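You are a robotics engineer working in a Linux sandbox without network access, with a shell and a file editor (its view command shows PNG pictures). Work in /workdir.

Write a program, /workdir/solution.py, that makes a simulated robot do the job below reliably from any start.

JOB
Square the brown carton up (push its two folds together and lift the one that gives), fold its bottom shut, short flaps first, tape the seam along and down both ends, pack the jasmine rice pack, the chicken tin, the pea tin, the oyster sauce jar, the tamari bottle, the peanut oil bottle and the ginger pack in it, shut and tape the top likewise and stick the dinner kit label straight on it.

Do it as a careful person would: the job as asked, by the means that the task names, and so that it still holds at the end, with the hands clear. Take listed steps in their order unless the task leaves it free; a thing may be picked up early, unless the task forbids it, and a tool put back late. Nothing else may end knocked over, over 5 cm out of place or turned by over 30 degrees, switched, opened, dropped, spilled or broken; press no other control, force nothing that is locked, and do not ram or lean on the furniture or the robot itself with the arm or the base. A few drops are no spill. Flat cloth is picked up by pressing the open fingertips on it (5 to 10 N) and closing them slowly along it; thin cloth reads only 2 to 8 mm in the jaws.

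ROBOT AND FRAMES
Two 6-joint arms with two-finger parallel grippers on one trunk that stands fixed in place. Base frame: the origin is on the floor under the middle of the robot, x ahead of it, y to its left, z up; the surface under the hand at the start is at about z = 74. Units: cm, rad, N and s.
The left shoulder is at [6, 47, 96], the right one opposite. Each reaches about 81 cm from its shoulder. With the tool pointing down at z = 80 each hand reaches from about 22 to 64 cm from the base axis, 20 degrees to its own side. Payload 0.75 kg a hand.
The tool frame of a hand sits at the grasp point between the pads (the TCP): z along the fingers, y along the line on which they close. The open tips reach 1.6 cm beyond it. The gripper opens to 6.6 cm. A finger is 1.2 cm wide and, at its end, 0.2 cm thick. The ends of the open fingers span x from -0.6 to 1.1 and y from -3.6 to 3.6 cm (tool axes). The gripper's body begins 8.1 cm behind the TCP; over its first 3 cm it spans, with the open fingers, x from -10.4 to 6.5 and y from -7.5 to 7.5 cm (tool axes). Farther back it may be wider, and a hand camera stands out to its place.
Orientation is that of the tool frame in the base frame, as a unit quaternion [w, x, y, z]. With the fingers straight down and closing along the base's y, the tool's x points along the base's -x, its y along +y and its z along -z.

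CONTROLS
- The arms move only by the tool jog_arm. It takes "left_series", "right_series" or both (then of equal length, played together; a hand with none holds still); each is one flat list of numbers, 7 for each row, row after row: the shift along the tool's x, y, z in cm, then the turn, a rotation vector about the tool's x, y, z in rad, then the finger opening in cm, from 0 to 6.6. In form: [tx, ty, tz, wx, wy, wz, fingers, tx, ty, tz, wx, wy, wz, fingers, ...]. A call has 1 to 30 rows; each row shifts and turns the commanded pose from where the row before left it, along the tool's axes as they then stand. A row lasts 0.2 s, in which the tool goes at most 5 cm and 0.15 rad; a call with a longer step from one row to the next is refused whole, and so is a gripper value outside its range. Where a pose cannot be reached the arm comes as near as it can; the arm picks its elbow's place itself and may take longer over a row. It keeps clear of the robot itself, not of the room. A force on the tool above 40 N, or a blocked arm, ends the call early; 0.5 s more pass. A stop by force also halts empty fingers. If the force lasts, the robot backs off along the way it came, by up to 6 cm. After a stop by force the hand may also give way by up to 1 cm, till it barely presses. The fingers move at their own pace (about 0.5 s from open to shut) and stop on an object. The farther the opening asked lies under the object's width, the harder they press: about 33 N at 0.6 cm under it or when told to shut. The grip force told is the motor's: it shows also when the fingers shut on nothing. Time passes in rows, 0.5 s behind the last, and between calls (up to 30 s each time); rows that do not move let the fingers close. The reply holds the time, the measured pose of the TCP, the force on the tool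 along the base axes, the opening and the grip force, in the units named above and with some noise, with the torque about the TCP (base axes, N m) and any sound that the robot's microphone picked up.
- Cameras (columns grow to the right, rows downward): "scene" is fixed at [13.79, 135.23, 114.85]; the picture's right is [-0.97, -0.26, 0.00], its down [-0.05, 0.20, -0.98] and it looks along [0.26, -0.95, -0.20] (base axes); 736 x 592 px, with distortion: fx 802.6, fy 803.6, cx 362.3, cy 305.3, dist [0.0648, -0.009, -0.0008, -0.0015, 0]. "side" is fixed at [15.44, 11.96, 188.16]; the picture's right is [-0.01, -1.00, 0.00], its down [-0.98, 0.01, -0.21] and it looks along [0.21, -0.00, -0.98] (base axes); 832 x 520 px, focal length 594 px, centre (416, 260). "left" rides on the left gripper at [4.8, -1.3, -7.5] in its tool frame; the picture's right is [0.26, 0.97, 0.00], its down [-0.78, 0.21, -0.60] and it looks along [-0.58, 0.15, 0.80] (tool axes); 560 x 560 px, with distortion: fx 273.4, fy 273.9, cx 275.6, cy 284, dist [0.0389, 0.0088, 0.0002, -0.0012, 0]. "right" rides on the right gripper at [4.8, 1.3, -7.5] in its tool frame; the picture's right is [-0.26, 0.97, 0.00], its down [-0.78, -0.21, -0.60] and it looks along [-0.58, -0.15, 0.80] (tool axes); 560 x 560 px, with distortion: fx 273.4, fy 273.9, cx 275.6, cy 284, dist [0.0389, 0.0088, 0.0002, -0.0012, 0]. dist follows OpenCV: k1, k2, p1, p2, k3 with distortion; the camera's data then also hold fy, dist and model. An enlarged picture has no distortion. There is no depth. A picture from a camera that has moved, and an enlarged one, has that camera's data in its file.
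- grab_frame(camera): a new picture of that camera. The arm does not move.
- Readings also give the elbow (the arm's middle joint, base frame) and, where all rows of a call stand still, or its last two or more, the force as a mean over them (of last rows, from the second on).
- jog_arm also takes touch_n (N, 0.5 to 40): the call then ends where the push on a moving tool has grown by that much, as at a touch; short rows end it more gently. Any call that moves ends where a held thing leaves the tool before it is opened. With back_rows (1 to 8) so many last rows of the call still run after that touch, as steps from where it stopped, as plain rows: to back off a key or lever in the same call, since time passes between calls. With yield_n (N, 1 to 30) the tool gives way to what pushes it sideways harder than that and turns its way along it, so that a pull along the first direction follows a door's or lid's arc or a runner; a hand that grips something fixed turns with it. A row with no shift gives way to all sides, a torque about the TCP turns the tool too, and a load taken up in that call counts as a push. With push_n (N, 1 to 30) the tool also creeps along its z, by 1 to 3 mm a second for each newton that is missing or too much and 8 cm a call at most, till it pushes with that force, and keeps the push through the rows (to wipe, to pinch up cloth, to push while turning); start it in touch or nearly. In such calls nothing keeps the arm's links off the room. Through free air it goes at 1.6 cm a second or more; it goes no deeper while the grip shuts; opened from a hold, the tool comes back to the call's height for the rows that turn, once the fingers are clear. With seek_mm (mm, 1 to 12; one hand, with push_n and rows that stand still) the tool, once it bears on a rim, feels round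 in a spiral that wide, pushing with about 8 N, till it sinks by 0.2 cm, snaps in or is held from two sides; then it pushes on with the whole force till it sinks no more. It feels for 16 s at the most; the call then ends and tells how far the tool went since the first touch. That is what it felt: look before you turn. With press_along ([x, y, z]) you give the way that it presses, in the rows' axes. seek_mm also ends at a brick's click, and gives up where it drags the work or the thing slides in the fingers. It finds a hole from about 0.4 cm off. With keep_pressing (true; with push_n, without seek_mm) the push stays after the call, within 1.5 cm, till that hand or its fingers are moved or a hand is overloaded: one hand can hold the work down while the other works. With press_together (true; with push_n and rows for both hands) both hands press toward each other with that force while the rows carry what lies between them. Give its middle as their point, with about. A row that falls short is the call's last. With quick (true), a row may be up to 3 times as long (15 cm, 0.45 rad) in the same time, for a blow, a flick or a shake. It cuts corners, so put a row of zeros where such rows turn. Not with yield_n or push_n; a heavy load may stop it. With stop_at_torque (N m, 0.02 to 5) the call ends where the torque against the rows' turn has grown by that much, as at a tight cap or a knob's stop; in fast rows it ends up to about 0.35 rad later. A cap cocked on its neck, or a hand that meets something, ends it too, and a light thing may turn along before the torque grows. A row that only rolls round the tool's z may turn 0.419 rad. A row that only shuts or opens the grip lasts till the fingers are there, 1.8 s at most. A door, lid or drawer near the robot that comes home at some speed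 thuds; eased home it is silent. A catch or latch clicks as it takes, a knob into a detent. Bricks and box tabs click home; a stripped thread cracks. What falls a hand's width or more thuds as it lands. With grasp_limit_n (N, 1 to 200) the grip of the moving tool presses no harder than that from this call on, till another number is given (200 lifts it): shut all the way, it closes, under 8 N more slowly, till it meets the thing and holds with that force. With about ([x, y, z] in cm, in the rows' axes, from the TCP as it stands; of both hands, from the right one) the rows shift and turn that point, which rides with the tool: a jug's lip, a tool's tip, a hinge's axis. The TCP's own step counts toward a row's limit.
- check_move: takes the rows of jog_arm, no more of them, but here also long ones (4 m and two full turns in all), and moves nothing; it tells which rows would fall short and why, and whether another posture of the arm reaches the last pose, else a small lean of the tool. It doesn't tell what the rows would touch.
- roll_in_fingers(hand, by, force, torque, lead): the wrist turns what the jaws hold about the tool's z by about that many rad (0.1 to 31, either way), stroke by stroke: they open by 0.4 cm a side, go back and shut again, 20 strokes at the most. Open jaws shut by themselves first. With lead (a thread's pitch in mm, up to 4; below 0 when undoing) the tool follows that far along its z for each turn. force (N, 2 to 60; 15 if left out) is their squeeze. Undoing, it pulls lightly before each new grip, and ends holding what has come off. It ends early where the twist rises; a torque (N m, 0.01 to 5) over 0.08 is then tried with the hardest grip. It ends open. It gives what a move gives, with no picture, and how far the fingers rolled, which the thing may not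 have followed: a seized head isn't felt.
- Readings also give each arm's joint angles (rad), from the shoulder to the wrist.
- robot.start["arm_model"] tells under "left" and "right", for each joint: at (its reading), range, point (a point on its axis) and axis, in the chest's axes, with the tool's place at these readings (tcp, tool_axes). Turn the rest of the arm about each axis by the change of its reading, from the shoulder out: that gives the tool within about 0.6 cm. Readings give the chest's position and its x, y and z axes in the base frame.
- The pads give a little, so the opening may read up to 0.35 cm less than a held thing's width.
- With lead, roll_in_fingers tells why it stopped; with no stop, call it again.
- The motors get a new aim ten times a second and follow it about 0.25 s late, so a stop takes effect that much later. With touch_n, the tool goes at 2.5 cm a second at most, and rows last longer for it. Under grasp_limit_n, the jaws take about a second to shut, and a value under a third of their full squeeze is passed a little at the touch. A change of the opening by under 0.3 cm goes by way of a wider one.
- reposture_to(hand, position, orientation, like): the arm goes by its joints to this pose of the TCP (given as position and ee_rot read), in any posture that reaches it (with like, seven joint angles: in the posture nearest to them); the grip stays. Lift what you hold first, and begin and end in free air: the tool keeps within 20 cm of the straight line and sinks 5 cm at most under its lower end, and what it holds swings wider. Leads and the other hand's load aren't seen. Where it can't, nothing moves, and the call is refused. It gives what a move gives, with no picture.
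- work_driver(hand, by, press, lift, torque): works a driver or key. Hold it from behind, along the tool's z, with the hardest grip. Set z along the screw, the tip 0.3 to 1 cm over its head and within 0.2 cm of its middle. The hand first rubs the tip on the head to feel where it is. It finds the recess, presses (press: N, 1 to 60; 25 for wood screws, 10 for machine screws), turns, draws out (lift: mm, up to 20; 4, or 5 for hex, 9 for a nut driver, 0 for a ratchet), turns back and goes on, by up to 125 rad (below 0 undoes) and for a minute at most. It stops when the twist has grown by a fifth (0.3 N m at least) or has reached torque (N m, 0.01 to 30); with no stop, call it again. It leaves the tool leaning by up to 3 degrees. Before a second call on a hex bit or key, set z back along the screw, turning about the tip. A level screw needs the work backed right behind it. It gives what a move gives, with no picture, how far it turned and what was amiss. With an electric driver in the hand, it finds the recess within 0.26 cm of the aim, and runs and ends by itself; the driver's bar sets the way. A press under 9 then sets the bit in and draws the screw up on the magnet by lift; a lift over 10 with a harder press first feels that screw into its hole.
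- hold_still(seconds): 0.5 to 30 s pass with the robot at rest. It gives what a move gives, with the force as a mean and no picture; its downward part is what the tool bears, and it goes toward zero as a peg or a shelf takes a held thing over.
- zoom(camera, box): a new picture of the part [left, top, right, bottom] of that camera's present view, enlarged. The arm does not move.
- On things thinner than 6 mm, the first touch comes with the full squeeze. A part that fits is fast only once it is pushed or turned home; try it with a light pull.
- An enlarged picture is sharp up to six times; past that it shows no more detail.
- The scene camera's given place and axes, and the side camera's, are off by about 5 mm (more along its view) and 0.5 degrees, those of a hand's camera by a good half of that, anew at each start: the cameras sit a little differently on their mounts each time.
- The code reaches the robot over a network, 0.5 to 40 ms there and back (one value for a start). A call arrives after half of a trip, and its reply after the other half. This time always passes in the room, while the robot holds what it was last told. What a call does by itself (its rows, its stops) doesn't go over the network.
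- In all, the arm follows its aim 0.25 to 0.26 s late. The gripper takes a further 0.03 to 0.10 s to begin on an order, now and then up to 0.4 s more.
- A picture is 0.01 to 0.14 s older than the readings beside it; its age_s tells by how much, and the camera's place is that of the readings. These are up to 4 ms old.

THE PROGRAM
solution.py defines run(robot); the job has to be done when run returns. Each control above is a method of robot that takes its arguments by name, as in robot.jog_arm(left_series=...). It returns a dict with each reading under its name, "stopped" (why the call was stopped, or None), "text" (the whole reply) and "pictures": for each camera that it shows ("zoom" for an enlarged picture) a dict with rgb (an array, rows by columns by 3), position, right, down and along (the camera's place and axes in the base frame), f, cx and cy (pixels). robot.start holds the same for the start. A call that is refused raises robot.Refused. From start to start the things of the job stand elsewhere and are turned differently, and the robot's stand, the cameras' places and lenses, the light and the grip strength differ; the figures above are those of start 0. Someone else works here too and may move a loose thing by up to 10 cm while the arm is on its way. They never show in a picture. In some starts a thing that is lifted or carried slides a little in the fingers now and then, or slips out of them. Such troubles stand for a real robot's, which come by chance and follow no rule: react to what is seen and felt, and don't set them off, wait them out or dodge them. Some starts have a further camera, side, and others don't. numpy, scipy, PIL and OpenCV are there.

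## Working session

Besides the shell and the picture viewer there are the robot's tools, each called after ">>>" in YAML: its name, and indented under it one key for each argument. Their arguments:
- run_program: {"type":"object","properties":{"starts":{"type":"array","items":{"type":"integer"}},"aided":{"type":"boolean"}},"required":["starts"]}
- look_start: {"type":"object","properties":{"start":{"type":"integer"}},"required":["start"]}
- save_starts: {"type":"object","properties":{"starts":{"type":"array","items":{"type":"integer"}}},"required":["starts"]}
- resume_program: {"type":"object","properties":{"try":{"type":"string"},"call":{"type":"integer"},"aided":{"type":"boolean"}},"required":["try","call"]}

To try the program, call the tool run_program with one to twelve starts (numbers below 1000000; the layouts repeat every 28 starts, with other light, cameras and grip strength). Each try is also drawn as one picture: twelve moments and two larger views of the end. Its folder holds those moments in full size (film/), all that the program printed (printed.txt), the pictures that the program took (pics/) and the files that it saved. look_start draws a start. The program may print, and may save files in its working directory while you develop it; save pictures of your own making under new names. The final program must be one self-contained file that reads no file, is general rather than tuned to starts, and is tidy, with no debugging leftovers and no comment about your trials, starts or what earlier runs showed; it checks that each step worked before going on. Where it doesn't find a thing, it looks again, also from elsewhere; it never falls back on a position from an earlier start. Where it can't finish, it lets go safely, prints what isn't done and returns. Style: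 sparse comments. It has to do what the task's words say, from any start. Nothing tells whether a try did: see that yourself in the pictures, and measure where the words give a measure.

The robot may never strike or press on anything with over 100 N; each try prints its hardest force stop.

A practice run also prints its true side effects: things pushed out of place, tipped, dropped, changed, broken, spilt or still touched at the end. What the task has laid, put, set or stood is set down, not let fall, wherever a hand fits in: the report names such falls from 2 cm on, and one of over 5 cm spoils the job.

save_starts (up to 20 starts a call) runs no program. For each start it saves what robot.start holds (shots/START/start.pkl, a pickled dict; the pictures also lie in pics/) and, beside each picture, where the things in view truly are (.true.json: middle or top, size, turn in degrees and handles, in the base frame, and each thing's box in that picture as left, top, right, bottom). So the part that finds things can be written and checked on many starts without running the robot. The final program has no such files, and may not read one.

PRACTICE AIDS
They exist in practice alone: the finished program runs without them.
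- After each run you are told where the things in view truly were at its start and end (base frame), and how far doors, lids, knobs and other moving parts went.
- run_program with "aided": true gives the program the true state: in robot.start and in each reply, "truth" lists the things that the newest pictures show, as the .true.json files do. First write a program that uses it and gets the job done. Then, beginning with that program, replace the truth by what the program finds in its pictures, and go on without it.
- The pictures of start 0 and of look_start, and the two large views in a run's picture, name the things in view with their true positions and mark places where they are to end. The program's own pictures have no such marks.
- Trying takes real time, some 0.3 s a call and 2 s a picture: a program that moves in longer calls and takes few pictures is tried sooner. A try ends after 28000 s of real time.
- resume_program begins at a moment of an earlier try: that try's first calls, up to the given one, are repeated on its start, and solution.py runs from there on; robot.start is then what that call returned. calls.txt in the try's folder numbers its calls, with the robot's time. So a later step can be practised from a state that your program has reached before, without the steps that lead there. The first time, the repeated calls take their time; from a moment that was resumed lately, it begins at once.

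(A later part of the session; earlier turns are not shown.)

>>> run_program:
  starts: [10,11,12,13,17,18,19,22,23,24,27,26]
  aided: true

```text
start 10: the program ran to its end; ended at 272 s after 180 calls; force stops 0; side effects: kit carton left bottom is still touched; picture: runs/073_start10/film.png
truly, at the start (base frame, cm): brown carton middle [44.7, 3.0, 74.2], turned -90.0 degrees; jasmine rice pack middle [62.7, 18.1, 78.4], turned -31.0 degrees; brown carton inside top [39.7, 3.0, 82.3], turned -90.0 degrees; chicken tin middle [58.6, 41.3, 77.0], turned 8.0 degrees; pea tin middle [43.4, 34.5, 77.7], turned 139.0 degrees; oyster sauce jar middle [31.7, 31.9, 77.3], turned 37.0 degrees; tamari bottle middle [50.6, 19.4, 78.5], turned -114.0 degrees; peanut oil bottle middle [65.8, 39.4, 78.0], turned -88.0 degrees; ginger pack middle [44.0, 19.7, 77.0], turned -24.0 degrees; dinner kit label middle [66.7, -36.0, 81.5], turned -90.0 degrees; brown carton back bottom flap middle [35.1, -13.0, 75.1], turned to 0.0 degrees (shut 90.0, open 0.0); brown carton front bottom flap middle [35.1, 3.0, 74.2], turned to 0.0 degrees (shut 90.0, open 0.0); brown carton left bottom flap middle [35.5, 6.0, 74.8], turned to 0.0 degrees (shut 90.0, open 0.0); brown carton back wall middle [44.7, -13.0, 75.1], turned to 178.0 degrees (shut 90.0, open 0.0); brown carton left wall middle [44.7, 6.0, 74.8], turned to 2.0 degrees (shut 90.0, open 0.0); brown carton back top flap middle [54.3, -13.0, 75.1], turned to 0.0 degrees (shut 90.0, open 0.0)
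truly, at the end (base frame, cm): brown carton middle [41.6, 3.8, 87.7], turned -131.0 degrees; jasmine rice pack middle [47.1, 45.6, 78.4], turned -3.0 degrees; brown carton inside top [47.8, -1.6, 92.6], turned -131.0 degrees; chicken tin middle [58.6, 41.3, 77.0], turned 8.0 degrees; pea tin middle [30.9, 45.5, 77.7], turned 156.0 degrees; oyster sauce jar middle [31.7, 31.9, 77.3], turned 37.0 degrees; tamari bottle middle [38.4, 45.4, 78.5], turned -85.0 degrees; peanut oil bottle middle [65.8, 39.4, 78.0], turned -88.0 degrees; ginger pack middle [35.4, 38.8, 77.0], turned 166.0 degrees; dinner kit label middle [66.7, -36.0, 81.5], turned -90.0 degrees; brown carton left bottom flap middle [49.1, 3.9, 96.9], turned to 2.5 degrees (shut 90.0, open 0.0); brown carton right bottom flap middle [34.5, -12.6, 96.9], turned to 0.0 degrees (shut 90.0, open 0.0); brown carton front bottom flap middle [41.6, 3.8, 97.3], turned to -0.2 degrees (shut 90.0, open 0.0); brown carton back bottom flap middle [42.1, -12.5, 97.3], turned to 0.0 degrees (shut 90.0, open 0.0); brown carton left wall middle [49.3, 4.0, 87.6], turned to 41.7 degrees (shut 90.0, open 0.0); brown carton right wall middle [34.4, -12.7, 87.6], turned to 41.7 degrees (shut 90.0, open 0.0)
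truly, parts that move: brown carton back bottom flap turns from 90 (shut) to 0 (open) degrees: 0 at the start, 0 to 0 on the way, 0 at the end; brown carton front bottom flap turns from 90 (shut) to 0 (open) degrees: 0 at the start, -0.2 to 0.1 on the way, -0.2 at the end; brown carton left bottom flap turns from 90 (shut) to 0 (open) degrees: 0 at the start, -2.8 to 2.5 on the way, 2.5 at the end; brown carton back wall turns from 90 (shut) to 0 (open) degrees: 178 at the start, 85.4 to 178 on the way, 142.3 at the end; brown carton left wall turns from 90 (shut) to 0 (open) degrees: 2 at the start, 2 to 94.6 on the way, 41.7 at the end; brown carton back top flap turns from 90 (shut) to 0 (open) degrees: 0 at the start, 0 to 0 on the way, 0 at the end; brown carton left top flap turns from 90 (shut) to 0 (open) degrees: 0 at the start, 0 to 0 on the way, 0 at the end; brown carton front top flap turns from 90 (shut) to 0 (open) degrees: 0 at the start, 0 to 0 on the way, 0 at the end
the fingers missed the flap

start 11: the program ran to its end; ended at 256 s after 164 calls; force stops 0; side effects: kit carton left bottom is still touched; picture: runs/073_start11/film.png
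truly, at the start (base frame, cm): brown carton middle [44.7, 3.0, 74.2], turned -90.0 degrees; jasmine rice pack middle [63.1, 40.1, 78.4], turned 44.0 degrees; brown carton inside top [39.7, 3.0, 82.3], turned -90.0 degrees; chicken tin middle [67.0, 31.3, 77.0], turned -23.0 degrees; pea tin middle [49.8, 39.2, 77.7], turned -85.0 degrees; oyster sauce jar middle [44.4, 18.0, 77.3], turned 44.0 degrees; tamari bottle middle [32.7, 41.6, 78.5], turned -122.0 degrees; peanut oil bottle middle [66.8, 15.3, 78.0], turned 63.0 degrees; ginger pack middle [28.3, 33.0, 77.0], turned -78.0 degrees; dinner kit label middle [66.7, -36.0, 81.5], turned -90.0 degrees; brown carton back bottom flap middle [35.1, -13.0, 75.1], turned to 0.0 degrees (shut 90.0, open 0.0); brown carton front bottom flap middle [35.1, 3.0, 74.2], turned to 0.0 degrees (shut 90.0, open 0.0); brown carton back wall middle [44.7, -13.0, 75.1], turned to 178.0 degrees (shut 90.0, open 0.0); brown carton left bottom flap middle [35.5, 6.0, 74.8], turned to 0.0 degrees (shut 90.0, open 0.0); brown carton left wall middle [44.7, 6.0, 74.8], turned to 2.0 degrees (shut 90.0, open 0.0); brown carton back top flap middle [54.3, -13.0, 75.1], turned to 0.0 degrees (shut 90.0, open 0.0)
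truly, at the end (base frame, cm): brown carton middle [42.3, 3.6, 88.0], turned -130.0 degrees; jasmine rice pack middle [63.1, 40.1, 78.4], turned 44.0 degrees; brown carton inside top [48.8, -1.7, 92.6], turned -130.0 degrees; chicken tin middle [67.0, 31.3, 77.0], turned -23.0 degrees; pea tin middle [40.3, 45.2, 77.7], turned -83.0 degrees; oyster sauce jar middle [49.1, 45.2, 77.3], turned 75.0 degrees; tamari bottle middle [32.7, 41.6, 78.5], turned -122.0 degrees; peanut oil bottle middle [66.8, 15.3, 78.0], turned 63.0 degrees; ginger pack middle [28.3, 33.0, 77.0], turned -78.0 degrees; dinner kit label middle [66.7, -36.0, 81.5], turned -90.0 degrees; brown carton left bottom flap middle [49.8, 3.7, 97.0], turned to 3.2 degrees (shut 90.0, open 0.0); brown carton right bottom flap middle [35.6, -13.2, 97.1], turned to 0.1 degrees (shut 90.0, open 0.0); brown carton front bottom flap middle [42.7, 3.4, 97.7], turned to -0.8 degrees (shut 90.0, open 0.0); brown carton back bottom flap middle [42.9, -12.9, 97.2], turned to -0.1 degrees (shut 90.0, open 0.0); brown carton left wall middle [49.6, 4.0, 87.8], turned to 39.1 degrees (shut 90.0, open 0.0); brown carton right wall middle [35.2, -13.0, 87.9], turned to 39.1 degrees (shut 90.0, open 0.0)
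truly, parts that move: brown carton back bottom flap turns from 90 (shut) to 0 (open) degrees: 0 at the start, -0.1 to 0 on the way, -0.1 at the end; brown carton front bottom flap turns from 90 (shut) to 0 (open) degrees: 0 at the start, -0.8 to 0.1 on the way, -0.8 at the end; brown carton back wall turns from 90 (shut) to 0 (open) degrees: 178 at the start, 86.8 to 178 on the way, 142.8 at the end; brown carton left bottom flap turns from 90 (shut) to 0 (open) degrees: 0 at the start, -2.7 to 3.2 on the way, 3.2 at the end; brown carton left wall turns from 90 (shut) to 0 (open) degrees: 2 at the start, 2 to 93.2 on the way, 39.1 at the end; brown carton back top flap turns from 90 (shut) to 0 (open) degrees: 0 at the start, 0 to 0 on the way, 0 at the end; brown carton left top flap turns from 90 (shut) to 0 (open) degrees: 0 at the start, 0 to 0 on the way, 0 at the end; brown carton front top flap turns from 90 (shut) to 0 (open) degrees: 0 at the start, 0 to 0.2 on the way, 0.2 at the end
the fingers missed the flap

start 12: the program ran to its end; ended at 483 s after 288 calls; force stops 2, the hardest at 40 N; side effects: kit carton back bottom is still touched; kit carton front bottom is still touched; kit gun is still touched; picture: runs/073_start12/film.png
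truly, at the start (base frame, cm): brown carton middle [43.2, 0.4, 74.2], turned -70.0 degrees; jasmine rice pack middle [60.5, 17.8, 78.4], turned 102.0 degrees; brown carton inside top [38.5, -1.2, 82.3], turned -70.0 degrees; chicken tin middle [54.0, 27.3, 77.0], turned 166.0 degrees; pea tin middle [44.6, 33.9, 77.7], turned -151.0 degrees; oyster sauce jar middle [49.0, 17.7, 77.3], turned -156.0 degrees; tamari bottle middle [39.9, 26.1, 78.5], turned 100.0 degrees; peanut oil bottle middle [60.7, 38.3, 78.0], turned -9.0 degrees; ginger pack middle [35.2, 17.7, 77.0], turned -177.0 degrees; dinner kit label middle [74.3, -35.0, 81.5], turned -101.0 degrees; brown carton back bottom flap middle [39.6, -17.9, 75.1], turned to 0.0 degrees (shut 90.0, open 0.0); brown carton front bottom flap middle [34.1, -2.8, 74.2], turned to 0.0 degrees (shut 90.0, open 0.0); brown carton left bottom flap middle [33.5, 0.1, 74.8], turned to 0.0 degrees (shut 90.0, open 0.0); brown carton right bottom flap middle [40.9, -20.6, 74.5], turned to -0.0 degrees (shut 90.0, open 0.0); brown carton back wall middle [48.6, -14.6, 75.1], turned to 178.0 degrees (shut 90.0, open 0.0); brown carton left wall middle [42.2, 3.3, 74.8], turned to 2.0 degrees (shut 90.0, open 0.0)
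truly, at the end (base frame, cm): brown carton middle [37.1, 0.1, 87.7], turned 172.0 degrees; jasmine rice pack middle [36.1, 40.7, 78.4], turned 168.0 degrees; brown carton inside top [35.9, -8.0, 92.6], turned 172.0 degrees; chicken tin middle [49.6, 40.3, 77.0], turned -162.0 degrees; pea tin middle [44.6, 33.9, 77.7], turned -151.0 degrees; oyster sauce jar middle [35.9, 33.2, 77.3], turned -117.0 degrees; tamari bottle middle [54.1, 34.1, 78.5], turned 115.0 degrees; peanut oil bottle middle [60.7, 38.3, 78.0], turned -9.0 degrees; ginger pack middle [35.8, 25.6, 77.0], turned -34.0 degrees; dinner kit label middle [74.3, -35.0, 81.5], turned -101.0 degrees; brown carton front bottom flap middle [36.6, -3.8, 94.4], turned to 72.4 degrees (shut 90.0, open 0.0); brown carton back bottom flap middle [34.7, -12.1, 94.2], turned to 76.6 degrees (shut 90.0, open 0.0); brown carton right bottom flap middle [28.5, -7.1, 92.6], turned to 92.4 degrees (shut 90.0, open 0.0); red tape gun middle [49.1, -10.3, 102.1], turned -1.0 degrees; brown carton left bottom flap middle [42.7, -8.8, 92.7], turned to 91.9 degrees (shut 90.0, open 0.0); brown carton right wall middle [24.6, -6.3, 87.6], turned to 87.6 degrees (shut 90.0, open 0.0)
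truly, parts that move: brown carton back bottom flap turns from 90 (shut) to 0 (open) degrees: 0 at the start, -8.2 to 90.4 on the way, 76.6 at the end; brown carton front bottom flap turns from 90 (shut) to 0 (open) degrees: 0 at the start, -3 to 90.3 on the way, 72.4 at the end; brown carton left bottom flap turns from 90 (shut) to 0 (open) degrees: 0 at the start, -4.1 to 152.4 on the way, 91.9 at the end; brown carton right bottom flap turns from 90 (shut) to 0 (open) degrees: -0 at the start, -4.6 to 152.9 on the way, 92.4 at the end; brown carton back wall turns from 90 (shut) to 0 (open) degrees: 178 at the start, 87.5 to 178 on the way, 89 at the end; brown carton left wall turns from 90 (shut) to 0 (open) degrees: 2 at the start, 2 to 135 on the way, 92.3 at the end; brown carton right wall turns from 90 (shut) to 0 (open) degrees: 2 at the start, 2 to 135 on the way, 87.6 at the end; brown carton left top flap turns from 90 (shut) to 0 (open) degrees: 0 at the start, -1.4 to 0 on the way, -1.3 at the end
the tape does not stick

start 13: the program ran to its end; ended at 345 s after 226 calls; force stops 0; side effects: kit carton left bottom is still touched; picture: runs/073_start13/film.png
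truly, at the start (base frame, cm): brown carton middle [33.9, 5.2, 74.2], turned -82.0 degrees; jasmine rice pack middle [57.8, 46.3, 78.4], turned 89.0 degrees; brown carton inside top [29.0, 4.5, 82.3], turned -82.0 degrees; chicken tin middle [32.9, 29.9, 77.0], turned -165.0 degrees; pea tin middle [54.9, 35.6, 77.7], turned -35.0 degrees; oyster sauce jar middle [41.5, 29.9, 77.3], turned -112.0 degrees; tamari bottle middle [41.5, 22.6, 78.5], turned -1.0 degrees; peanut oil bottle middle [37.8, 39.1, 78.0], turned -180.0 degrees; ginger pack middle [57.4, 21.2, 77.0], turned 21.0 degrees; dinner kit label middle [66.6, -30.1, 81.5], turned -83.0 degrees; brown carton back bottom flap middle [26.6, -12.0, 75.1], turned to 0.0 degrees (shut 90.0, open 0.0); brown carton back wall middle [36.2, -10.7, 75.1], turned to 178.0 degrees (shut 90.0, open 0.0); brown carton front bottom flap middle [24.4, 3.8, 74.2], turned to 0.0 degrees (shut 90.0, open 0.0); brown carton left bottom flap middle [24.3, 6.8, 74.8], turned to 0.0 degrees (shut 90.0, open 0.0); brown carton right bottom flap middle [27.4, -15.0, 74.5], turned to -0.0 degrees (shut 90.0, open 0.0); brown carton left wall middle [33.5, 8.1, 74.8], turned to 2.0 degrees (shut 90.0, open 0.0)
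truly, at the end (base frame, cm): brown carton middle [41.9, 4.2, 87.6], turned -130.0 degrees; jasmine rice pack middle [57.8, 46.3, 78.4], turned 89.0 degrees; brown carton inside top [48.2, -1.0, 92.6], turned -130.0 degrees; chicken tin middle [25.1, 50.5, 77.0], turned 19.0 degrees; pea tin middle [34.2, 50.5, 77.7], turned -19.0 degrees; oyster sauce jar middle [41.6, 50.5, 77.3], turned -57.0 degrees; tamari bottle middle [49.1, 50.7, 78.5], turned 34.0 degrees; peanut oil bottle middle [29.5, 44.5, 78.0], turned -156.0 degrees; ginger pack middle [25.3, 38.6, 77.0], turned -24.0 degrees; dinner kit label middle [66.6, -30.1, 81.5], turned -83.0 degrees; brown carton left bottom flap middle [49.2, 4.5, 96.9], turned to 2.2 degrees (shut 90.0, open 0.0); brown carton right bottom flap middle [35.0, -12.4, 96.9], turned to 0.0 degrees (shut 90.0, open 0.0); brown carton front bottom flap middle [41.9, 4.2, 97.3], turned to 0.0 degrees (shut 90.0, open 0.0); brown carton back bottom flap middle [42.5, -12.1, 97.3], turned to 0.0 degrees (shut 90.0, open 0.0); brown carton left wall middle [49.4, 4.5, 87.6], turned to 40.6 degrees (shut 90.0, open 0.0); brown carton right wall middle [35.0, -12.5, 87.6], turned to 40.6 degrees (shut 90.0, open 0.0)
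truly, parts that move: brown carton back bottom flap turns from 90 (shut) to 0 (open) degrees: 0 at the start, 0 to 0 on the way, 0 at the end; brown carton back wall turns from 90 (shut) to 0 (open) degrees: 178 at the start, 86.4 to 178 on the way, 143.4 at the end; brown carton front bottom flap turns from 90 (shut) to 0 (open) degrees: 0 at the start, 0 to 0.1 on the way, 0 at the end; brown carton left bottom flap turns from 90 (shut) to 0 (open) degrees: 0 at the start, -2.7 to 2.2 on the way, 2.2 at the end; brown carton right bottom flap turns from 90 (shut) to 0 (open) degrees: -0 at the start, -0 to -0 on the way, 0 at the end; brown carton left wall turns from 90 (shut) to 0 (open) degrees: 2 at the start, 2 to 93.6 on the way, 40.6 at the end; brown carton right wall turns from 90 (shut) to 0 (open) degrees: 2 at the start, 2 to 93.6 on the way, 40.6 at the end; brown carton left top flap turns from 90 (shut) to 0 (open) degrees: 0 at the start, 0 to 0 on the way, 0 at the end
the carton did not open
the fingers missed the flap

start 17: the program ran to its end; ended at 873 s after 460 calls; force stops 0; side effects: none; picture: runs/073_start17/film.png
truly, at the start (base frame, cm): brown carton middle [46.4, 3.0, 74.2], turned -92.0 degrees; jasmine rice pack middle [68.6, 30.8, 78.4], turned -24.0 degrees; brown carton inside top [41.4, 3.1, 82.3], turned -92.0 degrees; chicken tin middle [47.9, 22.1, 77.0], turned 38.0 degrees; pea tin middle [36.8, 28.2, 77.7], turned -7.0 degrees; oyster sauce jar middle [47.8, 36.2, 77.3], turned -87.0 degrees; tamari bottle middle [54.4, 43.3, 78.5], turned -103.0 degrees; peanut oil bottle middle [34.3, 18.7, 78.0], turned 145.0 degrees; ginger pack middle [66.1, 8.8, 77.0], turned 141.0 degrees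; dinner kit label middle [69.3, -39.7, 81.5], turned -87.0 degrees; brown carton back bottom flap middle [36.2, -12.7, 75.1], turned to 0.0 degrees (shut 90.0, open 0.0); brown carton front bottom flap middle [36.8, 3.3, 74.2], turned to 0.0 degrees (shut 90.0, open 0.0); brown carton left bottom flap middle [37.3, 6.3, 74.8], turned to 0.0 degrees (shut 90.0, open 0.0); brown carton right bottom flap middle [36.5, -15.7, 74.5], turned to -0.0 degrees (shut 90.0, open 0.0); brown carton back wall middle [45.8, -13.0, 75.1], turned to 178.0 degrees (shut 90.0, open 0.0); brown carton left wall middle [46.5, 6.0, 74.8], turned to 2.0 degrees (shut 90.0, open 0.0)
truly, at the end (base frame, cm): brown carton middle [42.6, 6.7, 79.7], turned -22.0 degrees; jasmine rice pack middle [31.2, 0.4, 79.1], turned -24.0 degrees; brown carton inside top [39.5, -0.9, 74.8], turned -22.0 degrees; chicken tin middle [46.1, -0.2, 77.7], turned 136.0 degrees; pea tin middle [44.1, -6.4, 78.4], turned -80.0 degrees; oyster sauce jar middle [40.0, -2.0, 77.8], turned 140.0 degrees; tamari bottle middle [34.0, 5.5, 79.2], turned -107.0 degrees; peanut oil bottle middle [36.4, -5.0, 78.3], turned 105.0 degrees; ginger pack middle [66.1, 8.8, 77.0], turned 141.0 degrees; dinner kit label middle [69.3, -39.7, 81.5], turned -87.0 degrees; brown carton left top flap middle [25.4, 5.0, 86.3], turned to -69.8 degrees (shut 90.0, open 0.0); brown carton front top flap middle [44.0, 10.1, 86.9], turned to -66.1 degrees (shut 90.0, open 0.0); brown carton left wall middle [28.9, 3.4, 79.7], turned to 92.2 degrees (shut 90.0, open 0.0); brown carton back top flap middle [34.4, -11.8, 86.7], turned to -69.7 degrees (shut 90.0, open 0.0); red tape gun middle [46.9, -35.2, 76.9], turned 5.0 degrees;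 brown carton left bottom flap middle [32.6, 1.8, 74.6], turned to 89.9 degrees (shut 90.0, open 0.0)
truly, parts that move: brown carton back bottom flap turns from 90 (shut) to 0 (open) degrees: 0 at the start, -8.1 to 90.4 on the way, 90 at the end; brown carton front bottom flap turns from 90 (shut) to 0 (open) degrees: 0 at the start, -1.6 to 90.4 on the way, 90.2 at the end; brown carton left bottom flap turns from 90 (shut) to 0 (open) degrees: 0 at the start, -4.1 to 154.9 on the way, 89.9 at the end; brown carton right bottom flap turns from 90 (shut) to 0 (open) degrees: -0 at the start, -1 to 153.5 on the way, 89.9 at the end; brown carton back wall turns from 90 (shut) to 0 (open) degrees: 178 at the start, 87.7 to 178 on the way, 87.8 at the end; brown carton left wall turns from 90 (shut) to 0 (open) degrees: 2 at the start, 2 to 135 on the way, 92.2 at the end; brown carton right wall turns from 90 (shut) to 0 (open) degrees: 2 at the start, 2 to 135 on the way, 92.2 at the end; brown carton left top flap turns from 90 (shut) to 0 (open) degrees: 0 at the start, -117.4 to 0 on the way, -69.8 at the end
the ginger pack stands out of reach
the ginger pack stands out of reach
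the ginger pack stands out of reach
the ginger pack stands out of reach
the ginger pack stands out of reach

start 18: the program ran to its end; ended at 448 s after 264 calls; force stops 4, the hardest at 40 N; side effects: kit carton back bottom is still touched; kit carton front bottom is still touched; kit gun is still touched; picture: runs/073_start18/film.png
truly, at the start (base frame, cm): brown carton middle [36.6, -3.6, 74.2], turned -102.0 degrees; jasmine rice pack middle [48.7, 23.4, 78.4], turned -121.0 degrees; brown carton inside top [31.8, -2.6, 82.3], turned -102.0 degrees; chicken tin middle [32.8, 34.2, 77.0], turned 180.0 degrees; pea tin middle [30.1, 16.3, 77.7], turned -29.0 degrees; oyster sauce jar middle [36.8, 24.9, 77.3], turned -37.0 degrees; tamari bottle middle [47.8, 31.4, 78.5], turned 67.0 degrees; peanut oil bottle middle [58.5, 31.3, 78.0], turned -38.0 degrees; ginger pack middle [46.2, 12.4, 77.0], turned -73.0 degrees; dinner kit label middle [67.0, -43.0, 81.5], turned -86.0 degrees; brown carton left bottom flap middle [28.2, 1.3, 74.8], turned to 0.0 degrees (shut 90.0, open 0.0); brown carton front bottom flap middle [27.2, -1.6, 74.2], turned to 0.0 degrees (shut 90.0, open 0.0); brown carton left wall middle [37.3, -0.7, 74.8], turned to 2.0 degrees (shut 90.0, open 0.0); brown carton back bottom flap middle [23.9, -17.2, 75.1], turned to 0.0 degrees (shut 90.0, open 0.0); brown carton back wall middle [33.3, -19.3, 75.1], turned to 178.0 degrees (shut 90.0, open 0.0); brown carton right bottom flap middle [23.6, -20.3, 74.5], turned to -0.0 degrees (shut 90.0, open 0.0)
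truly, at the end (base frame, cm): brown carton middle [43.4, -0.1, 87.6], turned 158.0 degrees; jasmine rice pack middle [24.8, 40.1, 78.4], turned 161.0 degrees; brown carton inside top [40.4, -7.7, 92.6], turned 158.0 degrees; chicken tin middle [32.8, 34.2, 77.0], turned 180.0 degrees; pea tin middle [38.6, 40.2, 77.7], turned 6.0 degrees; oyster sauce jar middle [46.2, 40.3, 77.3], turned -11.0 degrees; tamari bottle middle [53.6, 40.5, 78.5], turned 81.0 degrees; peanut oil bottle middle [58.5, 31.3, 78.0], turned -38.0 degrees; ginger pack middle [61.1, 40.4, 77.0], turned -7.0 degrees; dinner kit label middle [67.0, -43.0, 81.5], turned -86.0 degrees; brown carton right bottom flap middle [34.0, -5.1, 92.6], turned to 92.8 degrees (shut 90.0, open 0.0); red tape gun middle [65.1, -16.7, 95.9], turned 156.0 degrees; brown carton front bottom flap middle [41.9, -3.9, 93.5], turned to 86.3 degrees (shut 90.0, open 0.0); brown carton right wall middle [30.2, -3.7, 87.6], turned to 91.5 degrees (shut 90.0, open 0.0); brown carton back bottom flap middle [39.3, -11.7, 93.4], turned to 87.4 degrees (shut 90.0, open 0.0); brown carton back wall middle [37.8, -15.5, 87.6], turned to 88.5 degrees (shut 90.0, open 0.0)
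truly, parts that move: brown carton left bottom flap turns from 90 (shut) to 0 (open) degrees: 0 at the start, -3.3 to 147 on the way, 90.8 at the end; brown carton front bottom flap turns from 90 (shut) to 0 (open) degrees: 0 at the start, -1.5 to 90.4 on the way, 86.3 at the end; brown carton left wall turns from 90 (shut) to 0 (open) degrees: 2 at the start, 2 to 135 on the way, 92.3 at the end; brown carton back bottom flap turns from 90 (shut) to 0 (open) degrees: 0 at the start, -6.1 to 90.3 on the way, 87.4 at the end; brown carton back wall turns from 90 (shut) to 0 (open) degrees: 178 at the start, 84.3 to 178 on the way, 88.5 at the end; brown carton right bottom flap turns from 90 (shut) to 0 (open) degrees: -0 at the start, -2.4 to 153.8 on the way, 92.8 at the end; brown carton right top flap turns from 90 (shut) to 0 (open) degrees: -0 at the start, -0 to 0.3 on the way, 0.3 at the end; brown carton right wall turns from 90 (shut) to 0 (open) degrees: 2 at the start, 2 to 135 on the way, 91.5 at the end
a hand is held up

start 19: the program ran to its end; ended at 883 s after 564 calls; force stops 0; side effects: kit carton back bottom is still touched; kit carton front bottom is still touched; kit gun is still touched; picture: runs/073_start19/film.png
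truly, at the start (base frame, cm): brown carton middle [38.8, 3.2, 74.2], turned -91.0 degrees; jasmine rice pack middle [63.7, 23.0, 78.4], turned 136.0 degrees; brown carton inside top [33.8, 3.4, 82.3], turned -91.0 degrees; chicken tin middle [31.6, 24.5, 77.0], turned 147.0 degrees; pea tin middle [41.1, 21.2, 77.7], turned 162.0 degrees; oyster sauce jar middle [49.5, 20.2, 77.3], turned 9.0 degrees; tamari bottle middle [62.7, 32.7, 78.5], turned -121.0 degrees; peanut oil bottle middle [34.3, 41.3, 78.0], turned 37.0 degrees; ginger pack middle [52.1, 33.9, 77.0], turned 109.0 degrees; dinner kit label middle [73.9, -37.4, 81.5], turned -58.0 degrees; brown carton left wall middle [38.9, 6.3, 74.8], turned to 2.0 degrees (shut 90.0, open 0.0); brown carton front bottom flap middle [29.2, 3.5, 74.2], turned to 0.0 degrees (shut 90.0, open 0.0); brown carton back wall middle [38.5, -12.7, 75.1], turned to 178.0 degrees (shut 90.0, open 0.0); brown carton left bottom flap middle [29.6, 6.5, 74.8], turned to 0.0 degrees (shut 90.0, open 0.0); brown carton back bottom flap middle [28.8, -12.5, 75.1], turned to 0.0 degrees (shut 90.0, open 0.0); brown carton right wall middle [38.4, -15.8, 74.5], turned to 2.0 degrees (shut 90.0, open 0.0)
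truly, at the end (base frame, cm): brown carton middle [43.9, 0.6, 87.6], turned 154.0 degrees; jasmine rice pack middle [55.5, 45.6, 78.4], turned 179.0 degrees; brown carton inside top [40.3, -6.8, 92.6], turned 154.0 degrees; chicken tin middle [39.0, 45.7, 77.0], turned -175.0 degrees; pea tin middle [31.4, 35.4, 77.7], turned -152.0 degrees; oyster sauce jar middle [61.6, 39.7, 77.3], turned 2.0 degrees; tamari bottle middle [31.3, 45.9, 78.5], turned -118.0 degrees; peanut oil bottle middle [34.3, 41.3, 78.0], turned 37.0 degrees; ginger pack middle [54.1, 38.1, 77.0], turned 170.0 degrees; dinner kit label middle [73.9, -37.4, 81.5], turned -58.0 degrees; brown carton right bottom flap middle [34.2, -3.6, 92.4], turned to 96.1 degrees (shut 90.0, open 0.0); red tape gun middle [45.1, -8.8, 108.4], turned 96.0 degrees; brown carton front bottom flap middle [42.1, -3.1, 93.2], turned to 90.5 degrees (shut 90.0, open 0.0); brown carton right wall middle [30.5, -2.0, 87.6], turned to 92.2 degrees (shut 90.0, open 0.0); brown carton back bottom flap middle [39.1, -10.7, 93.2], turned to 90.4 degrees (shut 90.0, open 0.0); brown carton back wall middle [37.3, -14.4, 87.6], turned to 87.8 degrees (shut 90.0, open 0.0)
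truly, parts that move: brown carton left wall turns from 90 (shut) to 0 (open) degrees: 2 at the start, 2 to 135 on the way, 92.3 at the end; brown carton front bottom flap turns from 90 (shut) to 0 (open) degrees: 0 at the start, -1.9 to 90.5 on the way, 90.5 at the end; brown carton back wall turns from 90 (shut) to 0 (open) degrees: 178 at the start, 87.7 to 178 on the way, 87.8 at the end; brown carton left bottom flap turns from 90 (shut) to 0 (open) degrees: 0 at the start, -4.2 to 154.6 on the way, 93.6 at the end; brown carton back bottom flap turns from 90 (shut) to 0 (open) degrees: 0 at the start, -9.2 to 90.4 on the way, 90.4 at the end; brown carton right wall turns from 90 (shut) to 0 (open) degrees: 2 at the start, 2 to 135 on the way, 92.2 at the end; brown carton right bottom flap turns from 90 (shut) to 0 (open) degrees: -0 at the start, -0 to 153.7 on the way, 96.1 at the end; brown carton left top flap turns from 90 (shut) to 0 (open) degrees: 0 at the start, 0 to 0 on the way, 0 at the end
the flat carton is not clearly seen
the flat carton is not clearly seen
the flat carton is not clearly seen
the flat carton is not clearly seen
the tape does not stick

start 22: the program ran to its end; ended at 924 s after 522 calls; force stops 0; side effects: kit carton left is still touched; kit carton front top is still touched; kit gun is still touched; picture: runs/073_start22/film.png
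truly, at the start (base frame, cm): brown carton middle [45.3, -6.1, 74.2], turned -82.0 degrees; jasmine rice pack middle [55.2, 29.1, 78.4], turned -14.0 degrees; brown carton inside top [40.4, -6.8, 82.3], turned -82.0 degrees; chicken tin middle [60.7, 36.9, 77.0], turned -178.0 degrees; pea tin middle [41.2, 31.5, 77.7], turned 104.0 degrees; oyster sauce jar middle [30.0, 16.0, 77.3], turned 8.0 degrees; tamari bottle middle [31.2, 30.1, 78.5], turned 166.0 degrees; peanut oil bottle middle [47.3, 21.7, 78.0], turned -125.0 degrees; ginger pack middle [30.7, 37.3, 77.0], turned 100.0 degrees; dinner kit label middle [64.7, -37.3, 81.5], turned -98.0 degrees; brown carton left bottom flap middle [35.8, -4.4, 74.8], turned to 0.0 degrees (shut 90.0, open 0.0); brown carton front bottom flap middle [35.8, -7.5, 74.2], turned to 0.0 degrees (shut 90.0, open 0.0); brown carton left wall middle [44.9, -3.2, 74.8], turned to 2.0 degrees (shut 90.0, open 0.0); brown carton back bottom flap middle [38.0, -23.3, 75.1], turned to 0.0 degrees (shut 90.0, open 0.0); brown carton right bottom flap middle [38.8, -26.2, 74.5], turned to -0.0 degrees (shut 90.0, open 0.0); brown carton back wall middle [47.5, -22.0, 75.1], turned to 178.0 degrees (shut 90.0, open 0.0)
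truly, at the end (base frame, cm): brown carton middle [34.5, 9.5, 79.7], turned -22.0 degrees; jasmine rice pack middle [23.4, 2.4, 79.1], turned -22.0 degrees; brown carton inside top [31.4, 1.9, 74.8], turned -22.0 degrees; chicken tin middle [37.7, 3.0, 77.7], turned 179.0 degrees; pea tin middle [35.7, -3.3, 78.4], turned 103.0 degrees; oyster sauce jar middle [31.6, 1.0, 77.8], turned 32.0 degrees; tamari bottle middle [25.6, 8.3, 79.2], turned -174.0 degrees; peanut oil bottle middle [28.2, -2.1, 78.3], turned -102.0 degrees; ginger pack middle [31.8, 7.4, 77.3], turned 68.0 degrees; dinner kit label middle [64.7, -37.3, 81.5], turned -98.0 degrees; brown carton front top flap middle [32.9, 5.7, 85.3], turned to 90.0 degrees (shut 90.0, open 0.0); brown carton back top flap middle [29.3, -1.7, 85.3], turned to 89.9 degrees (shut 90.0, open 0.0); brown carton right top flap middle [37.8, -0.5, 84.9], turned to 89.7 degrees (shut 90.0, open 0.0); red tape gun middle [44.3, -4.1, 92.2], turned -41.0 degrees; brown carton left top flap middle [24.5, 4.6, 84.9], turned to 89.7 degrees (shut 90.0, open 0.0); brown carton back wall middle [27.8, -5.5, 79.7], turned to 88.0 degrees (shut 90.0, open 0.0)
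truly, parts that move: brown carton left bottom flap turns from 90 (shut) to 0 (open) degrees: 0 at the start, -3.2 to 152.4 on the way, 89.7 at the end; brown carton front bottom flap turns from 90 (shut) to 0 (open) degrees: 0 at the start, -2.5 to 90.5 on the way, 90.1 at the end; brown carton left wall turns from 90 (shut) to 0 (open) degrees: 2 at the start, 2 to 135 on the way, 92 at the end; brown carton back bottom flap turns from 90 (shut) to 0 (open) degrees: 0 at the start, -6.9 to 90.4 on the way, 90 at the end; brown carton right bottom flap turns from 90 (shut) to 0 (open) degrees: -0 at the start, -4.2 to 152.9 on the way, 89.9 at the end; brown carton back wall turns from 90 (shut) to 0 (open) degrees: 178 at the start, 86.6 to 178 on the way, 88 at the end; brown carton right wall turns from 90 (shut) to 0 (open) degrees: 2 at the start, 2 to 135 on the way, 91.9 at the end; brown carton left top flap turns from 90 (shut) to 0 (open) degrees: 0 at the start, -121 to 100.1 on the way, 89.7 at the end
the tape does not stick

start 23: the program ran to its end; ended at 1196 s after 669 calls; force stops 0; side effects: none; picture: runs/073_start23/film.png
truly, at the start (base frame, cm): brown carton middle [35.9, -10.3, 74.2], turned -83.0 degrees; jasmine rice pack middle [58.3, 27.2, 78.4], turned -121.0 degrees; brown carton inside top [31.0, -10.9, 82.3], turned -83.0 degrees; chicken tin middle [35.0, 26.4, 77.0], turned -70.0 degrees; pea tin middle [58.9, 18.8, 77.7], turned 79.0 degrees; oyster sauce jar middle [61.4, 5.9, 77.3], turned -54.0 degrees; tamari bottle middle [44.1, 14.0, 78.5], turned -21.0 degrees; peanut oil bottle middle [51.3, 10.8, 78.0], turned -35.0 degrees; ginger pack middle [37.9, 7.1, 77.0], turned 152.0 degrees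; dinner kit label middle [74.9, -42.5, 81.5], turned -107.0 degrees; brown carton left wall middle [35.5, -7.3, 74.8], turned to 2.0 degrees (shut 90.0, open 0.0); brown carton left bottom flap middle [26.3, -8.4, 74.8], turned to 0.0 degrees (shut 90.0, open 0.0); brown carton front bottom flap middle [26.3, -11.5, 74.2], turned to 0.0 degrees (shut 90.0, open 0.0); brown carton back wall middle [37.7, -26.2, 75.1], turned to 178.0 degrees (shut 90.0, open 0.0); brown carton back bottom flap middle [28.2, -27.3, 75.1], turned to 0.0 degrees (shut 90.0, open 0.0); brown carton left top flap middle [44.7, -6.3, 74.8], turned to 0.0 degrees (shut 90.0, open 0.0)
truly, at the end (base frame, cm): brown carton middle [40.5, 7.7, 79.7], turned -20.0 degrees; jasmine rice pack middle [29.6, 0.8, 79.1], turned 162.0 degrees; brown carton inside top [37.7, 0.0, 74.8], turned -20.0 degrees; chicken tin middle [43.8, 1.0, 77.7], turned 18.0 degrees; pea tin middle [42.3, -5.1, 78.4], turned 91.0 degrees; oyster sauce jar middle [38.0, -1.2, 77.8], turned -127.0 degrees; tamari bottle middle [31.5, 6.4, 79.2], turned -17.0 degrees; peanut oil bottle middle [34.4, -4.0, 78.3], turned -75.0 degrees; ginger pack middle [37.7, 4.7, 77.3], turned 69.0 degrees; dinner kit label middle [75.6, -42.7, 81.5], turned -109.0 degrees; knob bezel middle [36.7, 48.7, 74.4], turned -90.0 degrees; red tape gun middle [44.1, -52.3, 76.9], turned 8.0 degrees; stove knob middle [44.7, 49.2, 75.4], turned -60.0 degrees; knob bezel middle [36.7, 56.7, 74.4], turned -90.0 degrees; stove knob middle [44.7, 56.7, 75.4], turned -120.0 degrees; igniter cap middle [52.2, 49.2, 75.5], turned -90.0 degrees
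truly, parts that move: brown carton left wall turns from 90 (shut) to 0 (open) degrees: 2 at the start, 2 to 135 on the way, 92.2 at the end; brown carton left bottom flap turns from 90 (shut) to 0 (open) degrees: 0 at the start, -2.4 to 150.8 on the way, 89.7 at the end; brown carton front bottom flap turns from 90 (shut) to 0 (open) degrees: 0 at the start, -2.8 to 90.4 on the way, 90 at the end; brown carton back wall turns from 90 (shut) to 0 (open) degrees: 178 at the start, 85.4 to 178 on the way, 87.8 at the end; brown carton back bottom flap turns from 90 (shut) to 0 (open) degrees: 0 at the start, -7.8 to 90.4 on the way, 90 at the end; brown carton left top flap turns from 90 (shut) to 0 (open) degrees: 0 at the start, -101.6 to 99.9 on the way, 90 at the end; brown carton right bottom flap turns from 90 (shut) to 0 (open) degrees: -0 at the start, -2.7 to 154.1 on the way, 89.7 at the end; brown carton right wall turns from 90 (shut) to 0 (open) degrees: 2 at the start, 2 to 135 on the way, 92.2 at the end
the label does not lie straight on the carton

start 24: the program ran to its end; ended at 269 s after 179 calls; force stops 0; side effects: kit carton left bottom is still touched; picture: runs/073_start24/film.png
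truly, at the start (base frame, cm): brown carton middle [44.7, 3.0, 74.2], turned -90.0 degrees; jasmine rice pack middle [65.9, 10.6, 78.4], turned 143.0 degrees; brown carton inside top [39.7, 3.0, 82.3], turned -90.0 degrees; chicken tin middle [31.7, 22.5, 77.0], turned 116.0 degrees; pea tin middle [49.5, 39.2, 77.7], turned -28.0 degrees; oyster sauce jar middle [66.8, 38.3, 77.3], turned -179.0 degrees; tamari bottle middle [57.2, 27.5, 78.5], turned 33.0 degrees; peanut oil bottle middle [42.8, 20.2, 78.0], turned 15.0 degrees; ginger pack middle [33.3, 42.4, 77.0], turned 4.0 degrees; dinner kit label middle [66.7, -36.0, 81.5], turned -90.0 degrees; brown carton back bottom flap middle [35.1, -13.0, 75.1], turned to 0.0 degrees (shut 90.0, open 0.0); brown carton front bottom flap middle [35.1, 3.0, 74.2], turned to 0.0 degrees (shut 90.0, open 0.0); brown carton left bottom flap middle [35.5, 6.0, 74.8], turned to 0.0 degrees (shut 90.0, open 0.0); brown carton right bottom flap middle [35.5, -16.0, 74.5], turned to -0.0 degrees (shut 90.0, open 0.0); brown carton back wall middle [44.7, -13.0, 75.1], turned to 178.0 degrees (shut 90.0, open 0.0); brown carton left wall middle [44.7, 6.0, 74.8], turned to 2.0 degrees (shut 90.0, open 0.0)
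truly, at the end (base frame, cm): brown carton middle [42.3, 3.7, 87.7], turned -130.0 degrees; jasmine rice pack middle [65.9, 10.6, 78.4], turned 143.0 degrees; brown carton inside top [48.6, -1.6, 92.6], turned -130.0 degrees; chicken tin middle [40.7, 45.3, 77.0], turned 153.0 degrees; pea tin middle [49.9, 45.4, 77.7], turned -23.0 degrees; oyster sauce jar middle [66.8, 38.3, 77.3], turned -179.0 degrees; tamari bottle middle [57.2, 45.4, 78.5], turned 54.0 degrees; peanut oil bottle middle [30.0, 36.1, 78.0], turned 22.0 degrees; ginger pack middle [33.3, 42.4, 77.0], turned 4.0 degrees; dinner kit label middle [66.7, -36.0, 81.5], turned -90.0 degrees; brown carton left bottom flap middle [49.7, 4.0, 96.9], turned to 2.1 degrees (shut 90.0, open 0.0); brown carton right bottom flap middle [35.3, -12.8, 96.9], turned to 0.0 degrees (shut 90.0, open 0.0); brown carton front bottom flap middle [42.3, 3.7, 97.3], turned to 0.1 degrees (shut 90.0, open 0.0); brown carton back bottom flap middle [42.8, -12.5, 97.3], turned to 0.0 degrees (shut 90.0, open 0.0); brown carton left wall middle [49.8, 4.0, 87.6], turned to 40.6 degrees (shut 90.0, open 0.0); brown carton right wall middle [35.2, -12.8, 87.7], turned to 40.6 degrees (shut 90.0, open 0.0)
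truly, parts that move: brown carton back bottom flap turns from 90 (shut) to 0 (open) degrees: 0 at the start, 0 to 0 on the way, 0 at the end; brown carton front bottom flap turns from 90 (shut) to 0 (open) degrees: 0 at the start, 0 to 0.1 on the way, 0.1 at the end; brown carton left bottom flap turns from 90 (shut) to 0 (open) degrees: 0 at the start, -2.6 to 2.1 on the way, 2.1 at the end; brown carton right bottom flap turns from 90 (shut) to 0 (open) degrees: -0 at the start, -0 to -0 on the way, 0 at the end; brown carton back wall turns from 90 (shut) to 0 (open) degrees: 178 at the start, 87.4 to 178 on the way, 143.7 at the end; brown carton left wall turns from 90 (shut) to 0 (open) degrees: 2 at the start, 2 to 92.6 on the way, 40.6 at the end; brown carton left top flap turns from 90 (shut) to 0 (open) degrees: 0 at the start, 0 to 0 on the way, 0 at the end; brown carton front top flap turns from 90 (shut) to 0 (open) degrees: 0 at the start, 0 to 0 on the way, 0 at the end
the fingers missed the flap

start 27: the program ran to its end; ended at 331 s after 221 calls; force stops 0; side effects: kit carton left bottom is still touched; picture: runs/073_start27/film.png
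truly, at the start (base frame, cm): brown carton middle [35.5, -2.7, 74.2], turned -80.0 degrees; jasmine rice pack middle [54.9, 20.8, 78.4], turned -130.0 degrees; brown carton inside top [30.6, -3.5, 82.3], turned -80.0 degrees; chicken tin middle [52.0, 28.8, 77.0], turned 96.0 degrees; pea tin middle [58.3, 37.2, 77.7], turned -52.0 degrees; oyster sauce jar middle [40.2, 26.3, 77.3], turned -80.0 degrees; tamari bottle middle [44.9, 16.0, 78.5], turned 48.0 degrees; peanut oil bottle middle [28.4, 26.6, 78.0], turned -158.0 degrees; ginger pack middle [42.5, 33.8, 77.0], turned 91.0 degrees; dinner kit label middle [69.1, -31.6, 81.5], turned -105.0 degrees; brown carton left wall middle [34.9, 0.3, 74.8], turned to 2.0 degrees (shut 90.0, open 0.0); brown carton left bottom flap middle [25.8, -1.3, 74.8], turned to 0.0 degrees (shut 90.0, open 0.0); brown carton front bottom flap middle [26.0, -4.3, 74.2], turned to 0.0 degrees (shut 90.0, open 0.0); brown carton left top flap middle [44.0, 1.9, 74.8], turned to 0.0 degrees (shut 90.0, open 0.0); brown carton front top flap middle [44.9, -1.0, 74.2], turned to 0.0 degrees (shut 90.0, open 0.0); brown carton back wall middle [38.2, -18.4, 75.1], turned to 178.0 degrees (shut 90.0, open 0.0)
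truly, at the end (base frame, cm): brown carton middle [42.7, 3.4, 87.9], turned -129.0 degrees; jasmine rice pack middle [26.2, 40.7, 78.4], turned 161.0 degrees; brown carton inside top [49.1, -1.9, 92.6], turned -129.0 degrees; chicken tin middle [35.3, 40.4, 77.0], turned 83.0 degrees; pea tin middle [54.9, 40.0, 77.7], turned -47.0 degrees; oyster sauce jar middle [26.2, 33.2, 77.3], turned 99.0 degrees; tamari bottle middle [62.2, 40.1, 78.5], turned 81.0 degrees; peanut oil bottle middle [28.4, 26.6, 78.0], turned -158.0 degrees; ginger pack middle [32.8, 31.6, 77.0], turned 151.0 degrees; dinner kit label middle [69.1, -31.6, 81.5], turned -105.0 degrees; brown carton left bottom flap middle [49.9, 3.6, 97.0], turned to 3.0 degrees (shut 90.0, open 0.0); brown carton right bottom flap middle [35.8, -13.4, 97.0], turned to 0.0 degrees (shut 90.0, open 0.0); brown carton front bottom flap middle [42.9, 3.2, 97.5], turned to -0.7 degrees (shut 90.0, open 0.0); brown carton back bottom flap middle [43.0, -13.0, 97.2], turned to 0.0 degrees (shut 90.0, open 0.0); brown carton left wall middle [49.9, 3.7, 87.7], turned to 38.5 degrees (shut 90.0, open 0.0); brown carton right wall middle [35.6, -13.2, 87.8], turned to 38.5 degrees (shut 90.0, open 0.0)
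truly, parts that move: brown carton left wall turns from 90 (shut) to 0 (open) degrees: 2 at the start, 2 to 91 on the way, 38.5 at the end; brown carton left bottom flap turns from 90 (shut) to 0 (open) degrees: 0 at the start, -2.6 to 3 on the way, 3 at the end; brown carton front bottom flap turns from 90 (shut) to 0 (open) degrees: 0 at the start, -0.7 to 0.1 on the way, -0.7 at the end; brown carton left top flap turns from 90 (shut) to 0 (open) degrees: 0 at the start, 0 to 0 on the way, 0 at the end; brown carton front top flap turns from 90 (shut) to 0 (open) degrees: 0 at the start, 0 to 0.1 on the way, 0.1 at the end; brown carton back wall turns from 90 (shut) to 0 (open) degrees: 178 at the start, 89 to 178 on the way, 144.7 at the end; brown carton back bottom flap turns from 90 (shut) to 0 (open) degrees: 0 at the start, 0 to 0 on the way, 0 at the end; brown carton back top flap turns from 90 (shut) to 0 (open) degrees: 0 at the start, 0 to 0 on the way, 0 at the end
the fingers missed the flap

start 26: the program ran to its end; ended at 433 s after 249 calls; force stops 0; side effects: kit carton back bottom is still touched; kit carton front bottom is still touched; kit gun is still touched; picture: runs/073_start26/film.png
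truly, at the start (base frame, cm): brown carton middle [44.7, 8.0, 74.2], turned -90.0 degrees; jasmine rice pack middle [31.3, 38.6, 78.4], turned 162.0 degrees; brown carton inside top [39.7, 8.0, 82.3], turned -90.0 degrees; chicken tin middle [53.1, 30.5, 77.0], turned 168.0 degrees; pea tin middle [63.1, 13.4, 77.7], turned 106.0 degrees; oyster sauce jar middle [35.6, 47.8, 77.3], turned -118.0 degrees; tamari bottle middle [61.1, 44.0, 78.5], turned 158.0 degrees; peanut oil bottle middle [52.9, 22.9, 78.0], turned 94.0 degrees; ginger pack middle [38.9, 40.2, 77.0], turned 29.0 degrees; dinner kit label middle [66.7, -31.0, 81.5], turned -90.0 degrees; brown carton back bottom flap middle [35.1, -8.0, 75.1], turned to 0.0 degrees (shut 90.0, open 0.0); brown carton front bottom flap middle [35.1, 8.0, 74.2], turned to 0.0 degrees (shut 90.0, open 0.0); brown carton left bottom flap middle [35.5, 11.0, 74.8], turned to 0.0 degrees (shut 90.0, open 0.0); brown carton back wall middle [44.7, -8.0, 75.1], turned to 178.0 degrees (shut 90.0, open 0.0); brown carton left wall middle [44.7, 11.0, 74.8], turned to 2.0 degrees (shut 90.0, open 0.0); brown carton back top flap middle [54.3, -8.0, 75.1], turned to 0.0 degrees (shut 90.0, open 0.0)
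truly, at the end (base frame, cm): brown carton middle [42.9, 0.3, 87.8], turned 155.0 degrees; jasmine rice pack middle [31.3, 38.6, 78.4], turned 162.0 degrees; brown carton inside top [39.4, -7.1, 92.8], turned 155.0 degrees; chicken tin middle [44.1, 50.3, 77.0], turned -147.0 degrees; pea tin middle [53.2, 50.5, 77.7], turned 170.0 degrees; oyster sauce jar middle [35.6, 47.8, 77.3], turned -118.0 degrees; tamari bottle middle [61.1, 44.0, 78.5], turned 158.0 degrees; peanut oil bottle middle [30.6, 50.5, 78.0], turned 133.0 degrees; ginger pack middle [61.0, 50.2, 77.0], turned 3.0 degrees; dinner kit label middle [66.7, -31.0, 81.5], turned -90.0 degrees; brown carton right bottom flap middle [33.3, -4.1, 92.7], turned to 92.6 degrees (shut 90.0, open 0.0); red tape gun middle [48.5, -10.6, 106.3], turned -27.0 degrees; brown carton right wall middle [29.6, -2.6, 87.6], turned to 92.3 degrees (shut 90.0, open 0.0); brown carton front bottom flap middle [41.1, -3.4, 93.3], turned to 90.4 degrees (shut 90.0, open 0.0); brown carton back bottom flap middle [38.3, -11.1, 93.4], turned to 90.3 degrees (shut 90.0, open 0.0); brown carton back wall middle [36.7, -14.9, 87.8], turned to 87.7 degrees (shut 90.0, open 0.0)
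truly, parts that move: brown carton back bottom flap turns from 90 (shut) to 0 (open) degrees: 0 at the start, -7 to 90.3 on the way, 90.3 at the end; brown carton front bottom flap turns from 90 (shut) to 0 (open) degrees: 0 at the start, -0.6 to 90.4 on the way, 90.4 at the end; brown carton left bottom flap turns from 90 (shut) to 0 (open) degrees: 0 at the start, -3.6 to 145.2 on the way, 90.5 at the end; brown carton back wall turns from 90 (shut) to 0 (open) degrees: 178 at the start, 87.7 to 178 on the way, 87.7 at the end; brown carton left wall turns from 90 (shut) to 0 (open) degrees: 2 at the start, 2 to 135 on the way, 92.3 at the end; brown carton back top flap turns from 90 (shut) to 0 (open) degrees: 0 at the start, 0 to 0 on the way, 0 at the end; brown carton left top flap turns from 90 (shut) to 0 (open) degrees: 0 at the start, 0 to 0 on the way, 0 at the end; brown carton front top flap turns from 90 (shut) to 0 (open) degrees: 0 at the start, 0 to 0 on the way, 0 at the end
the tape does not stick
```

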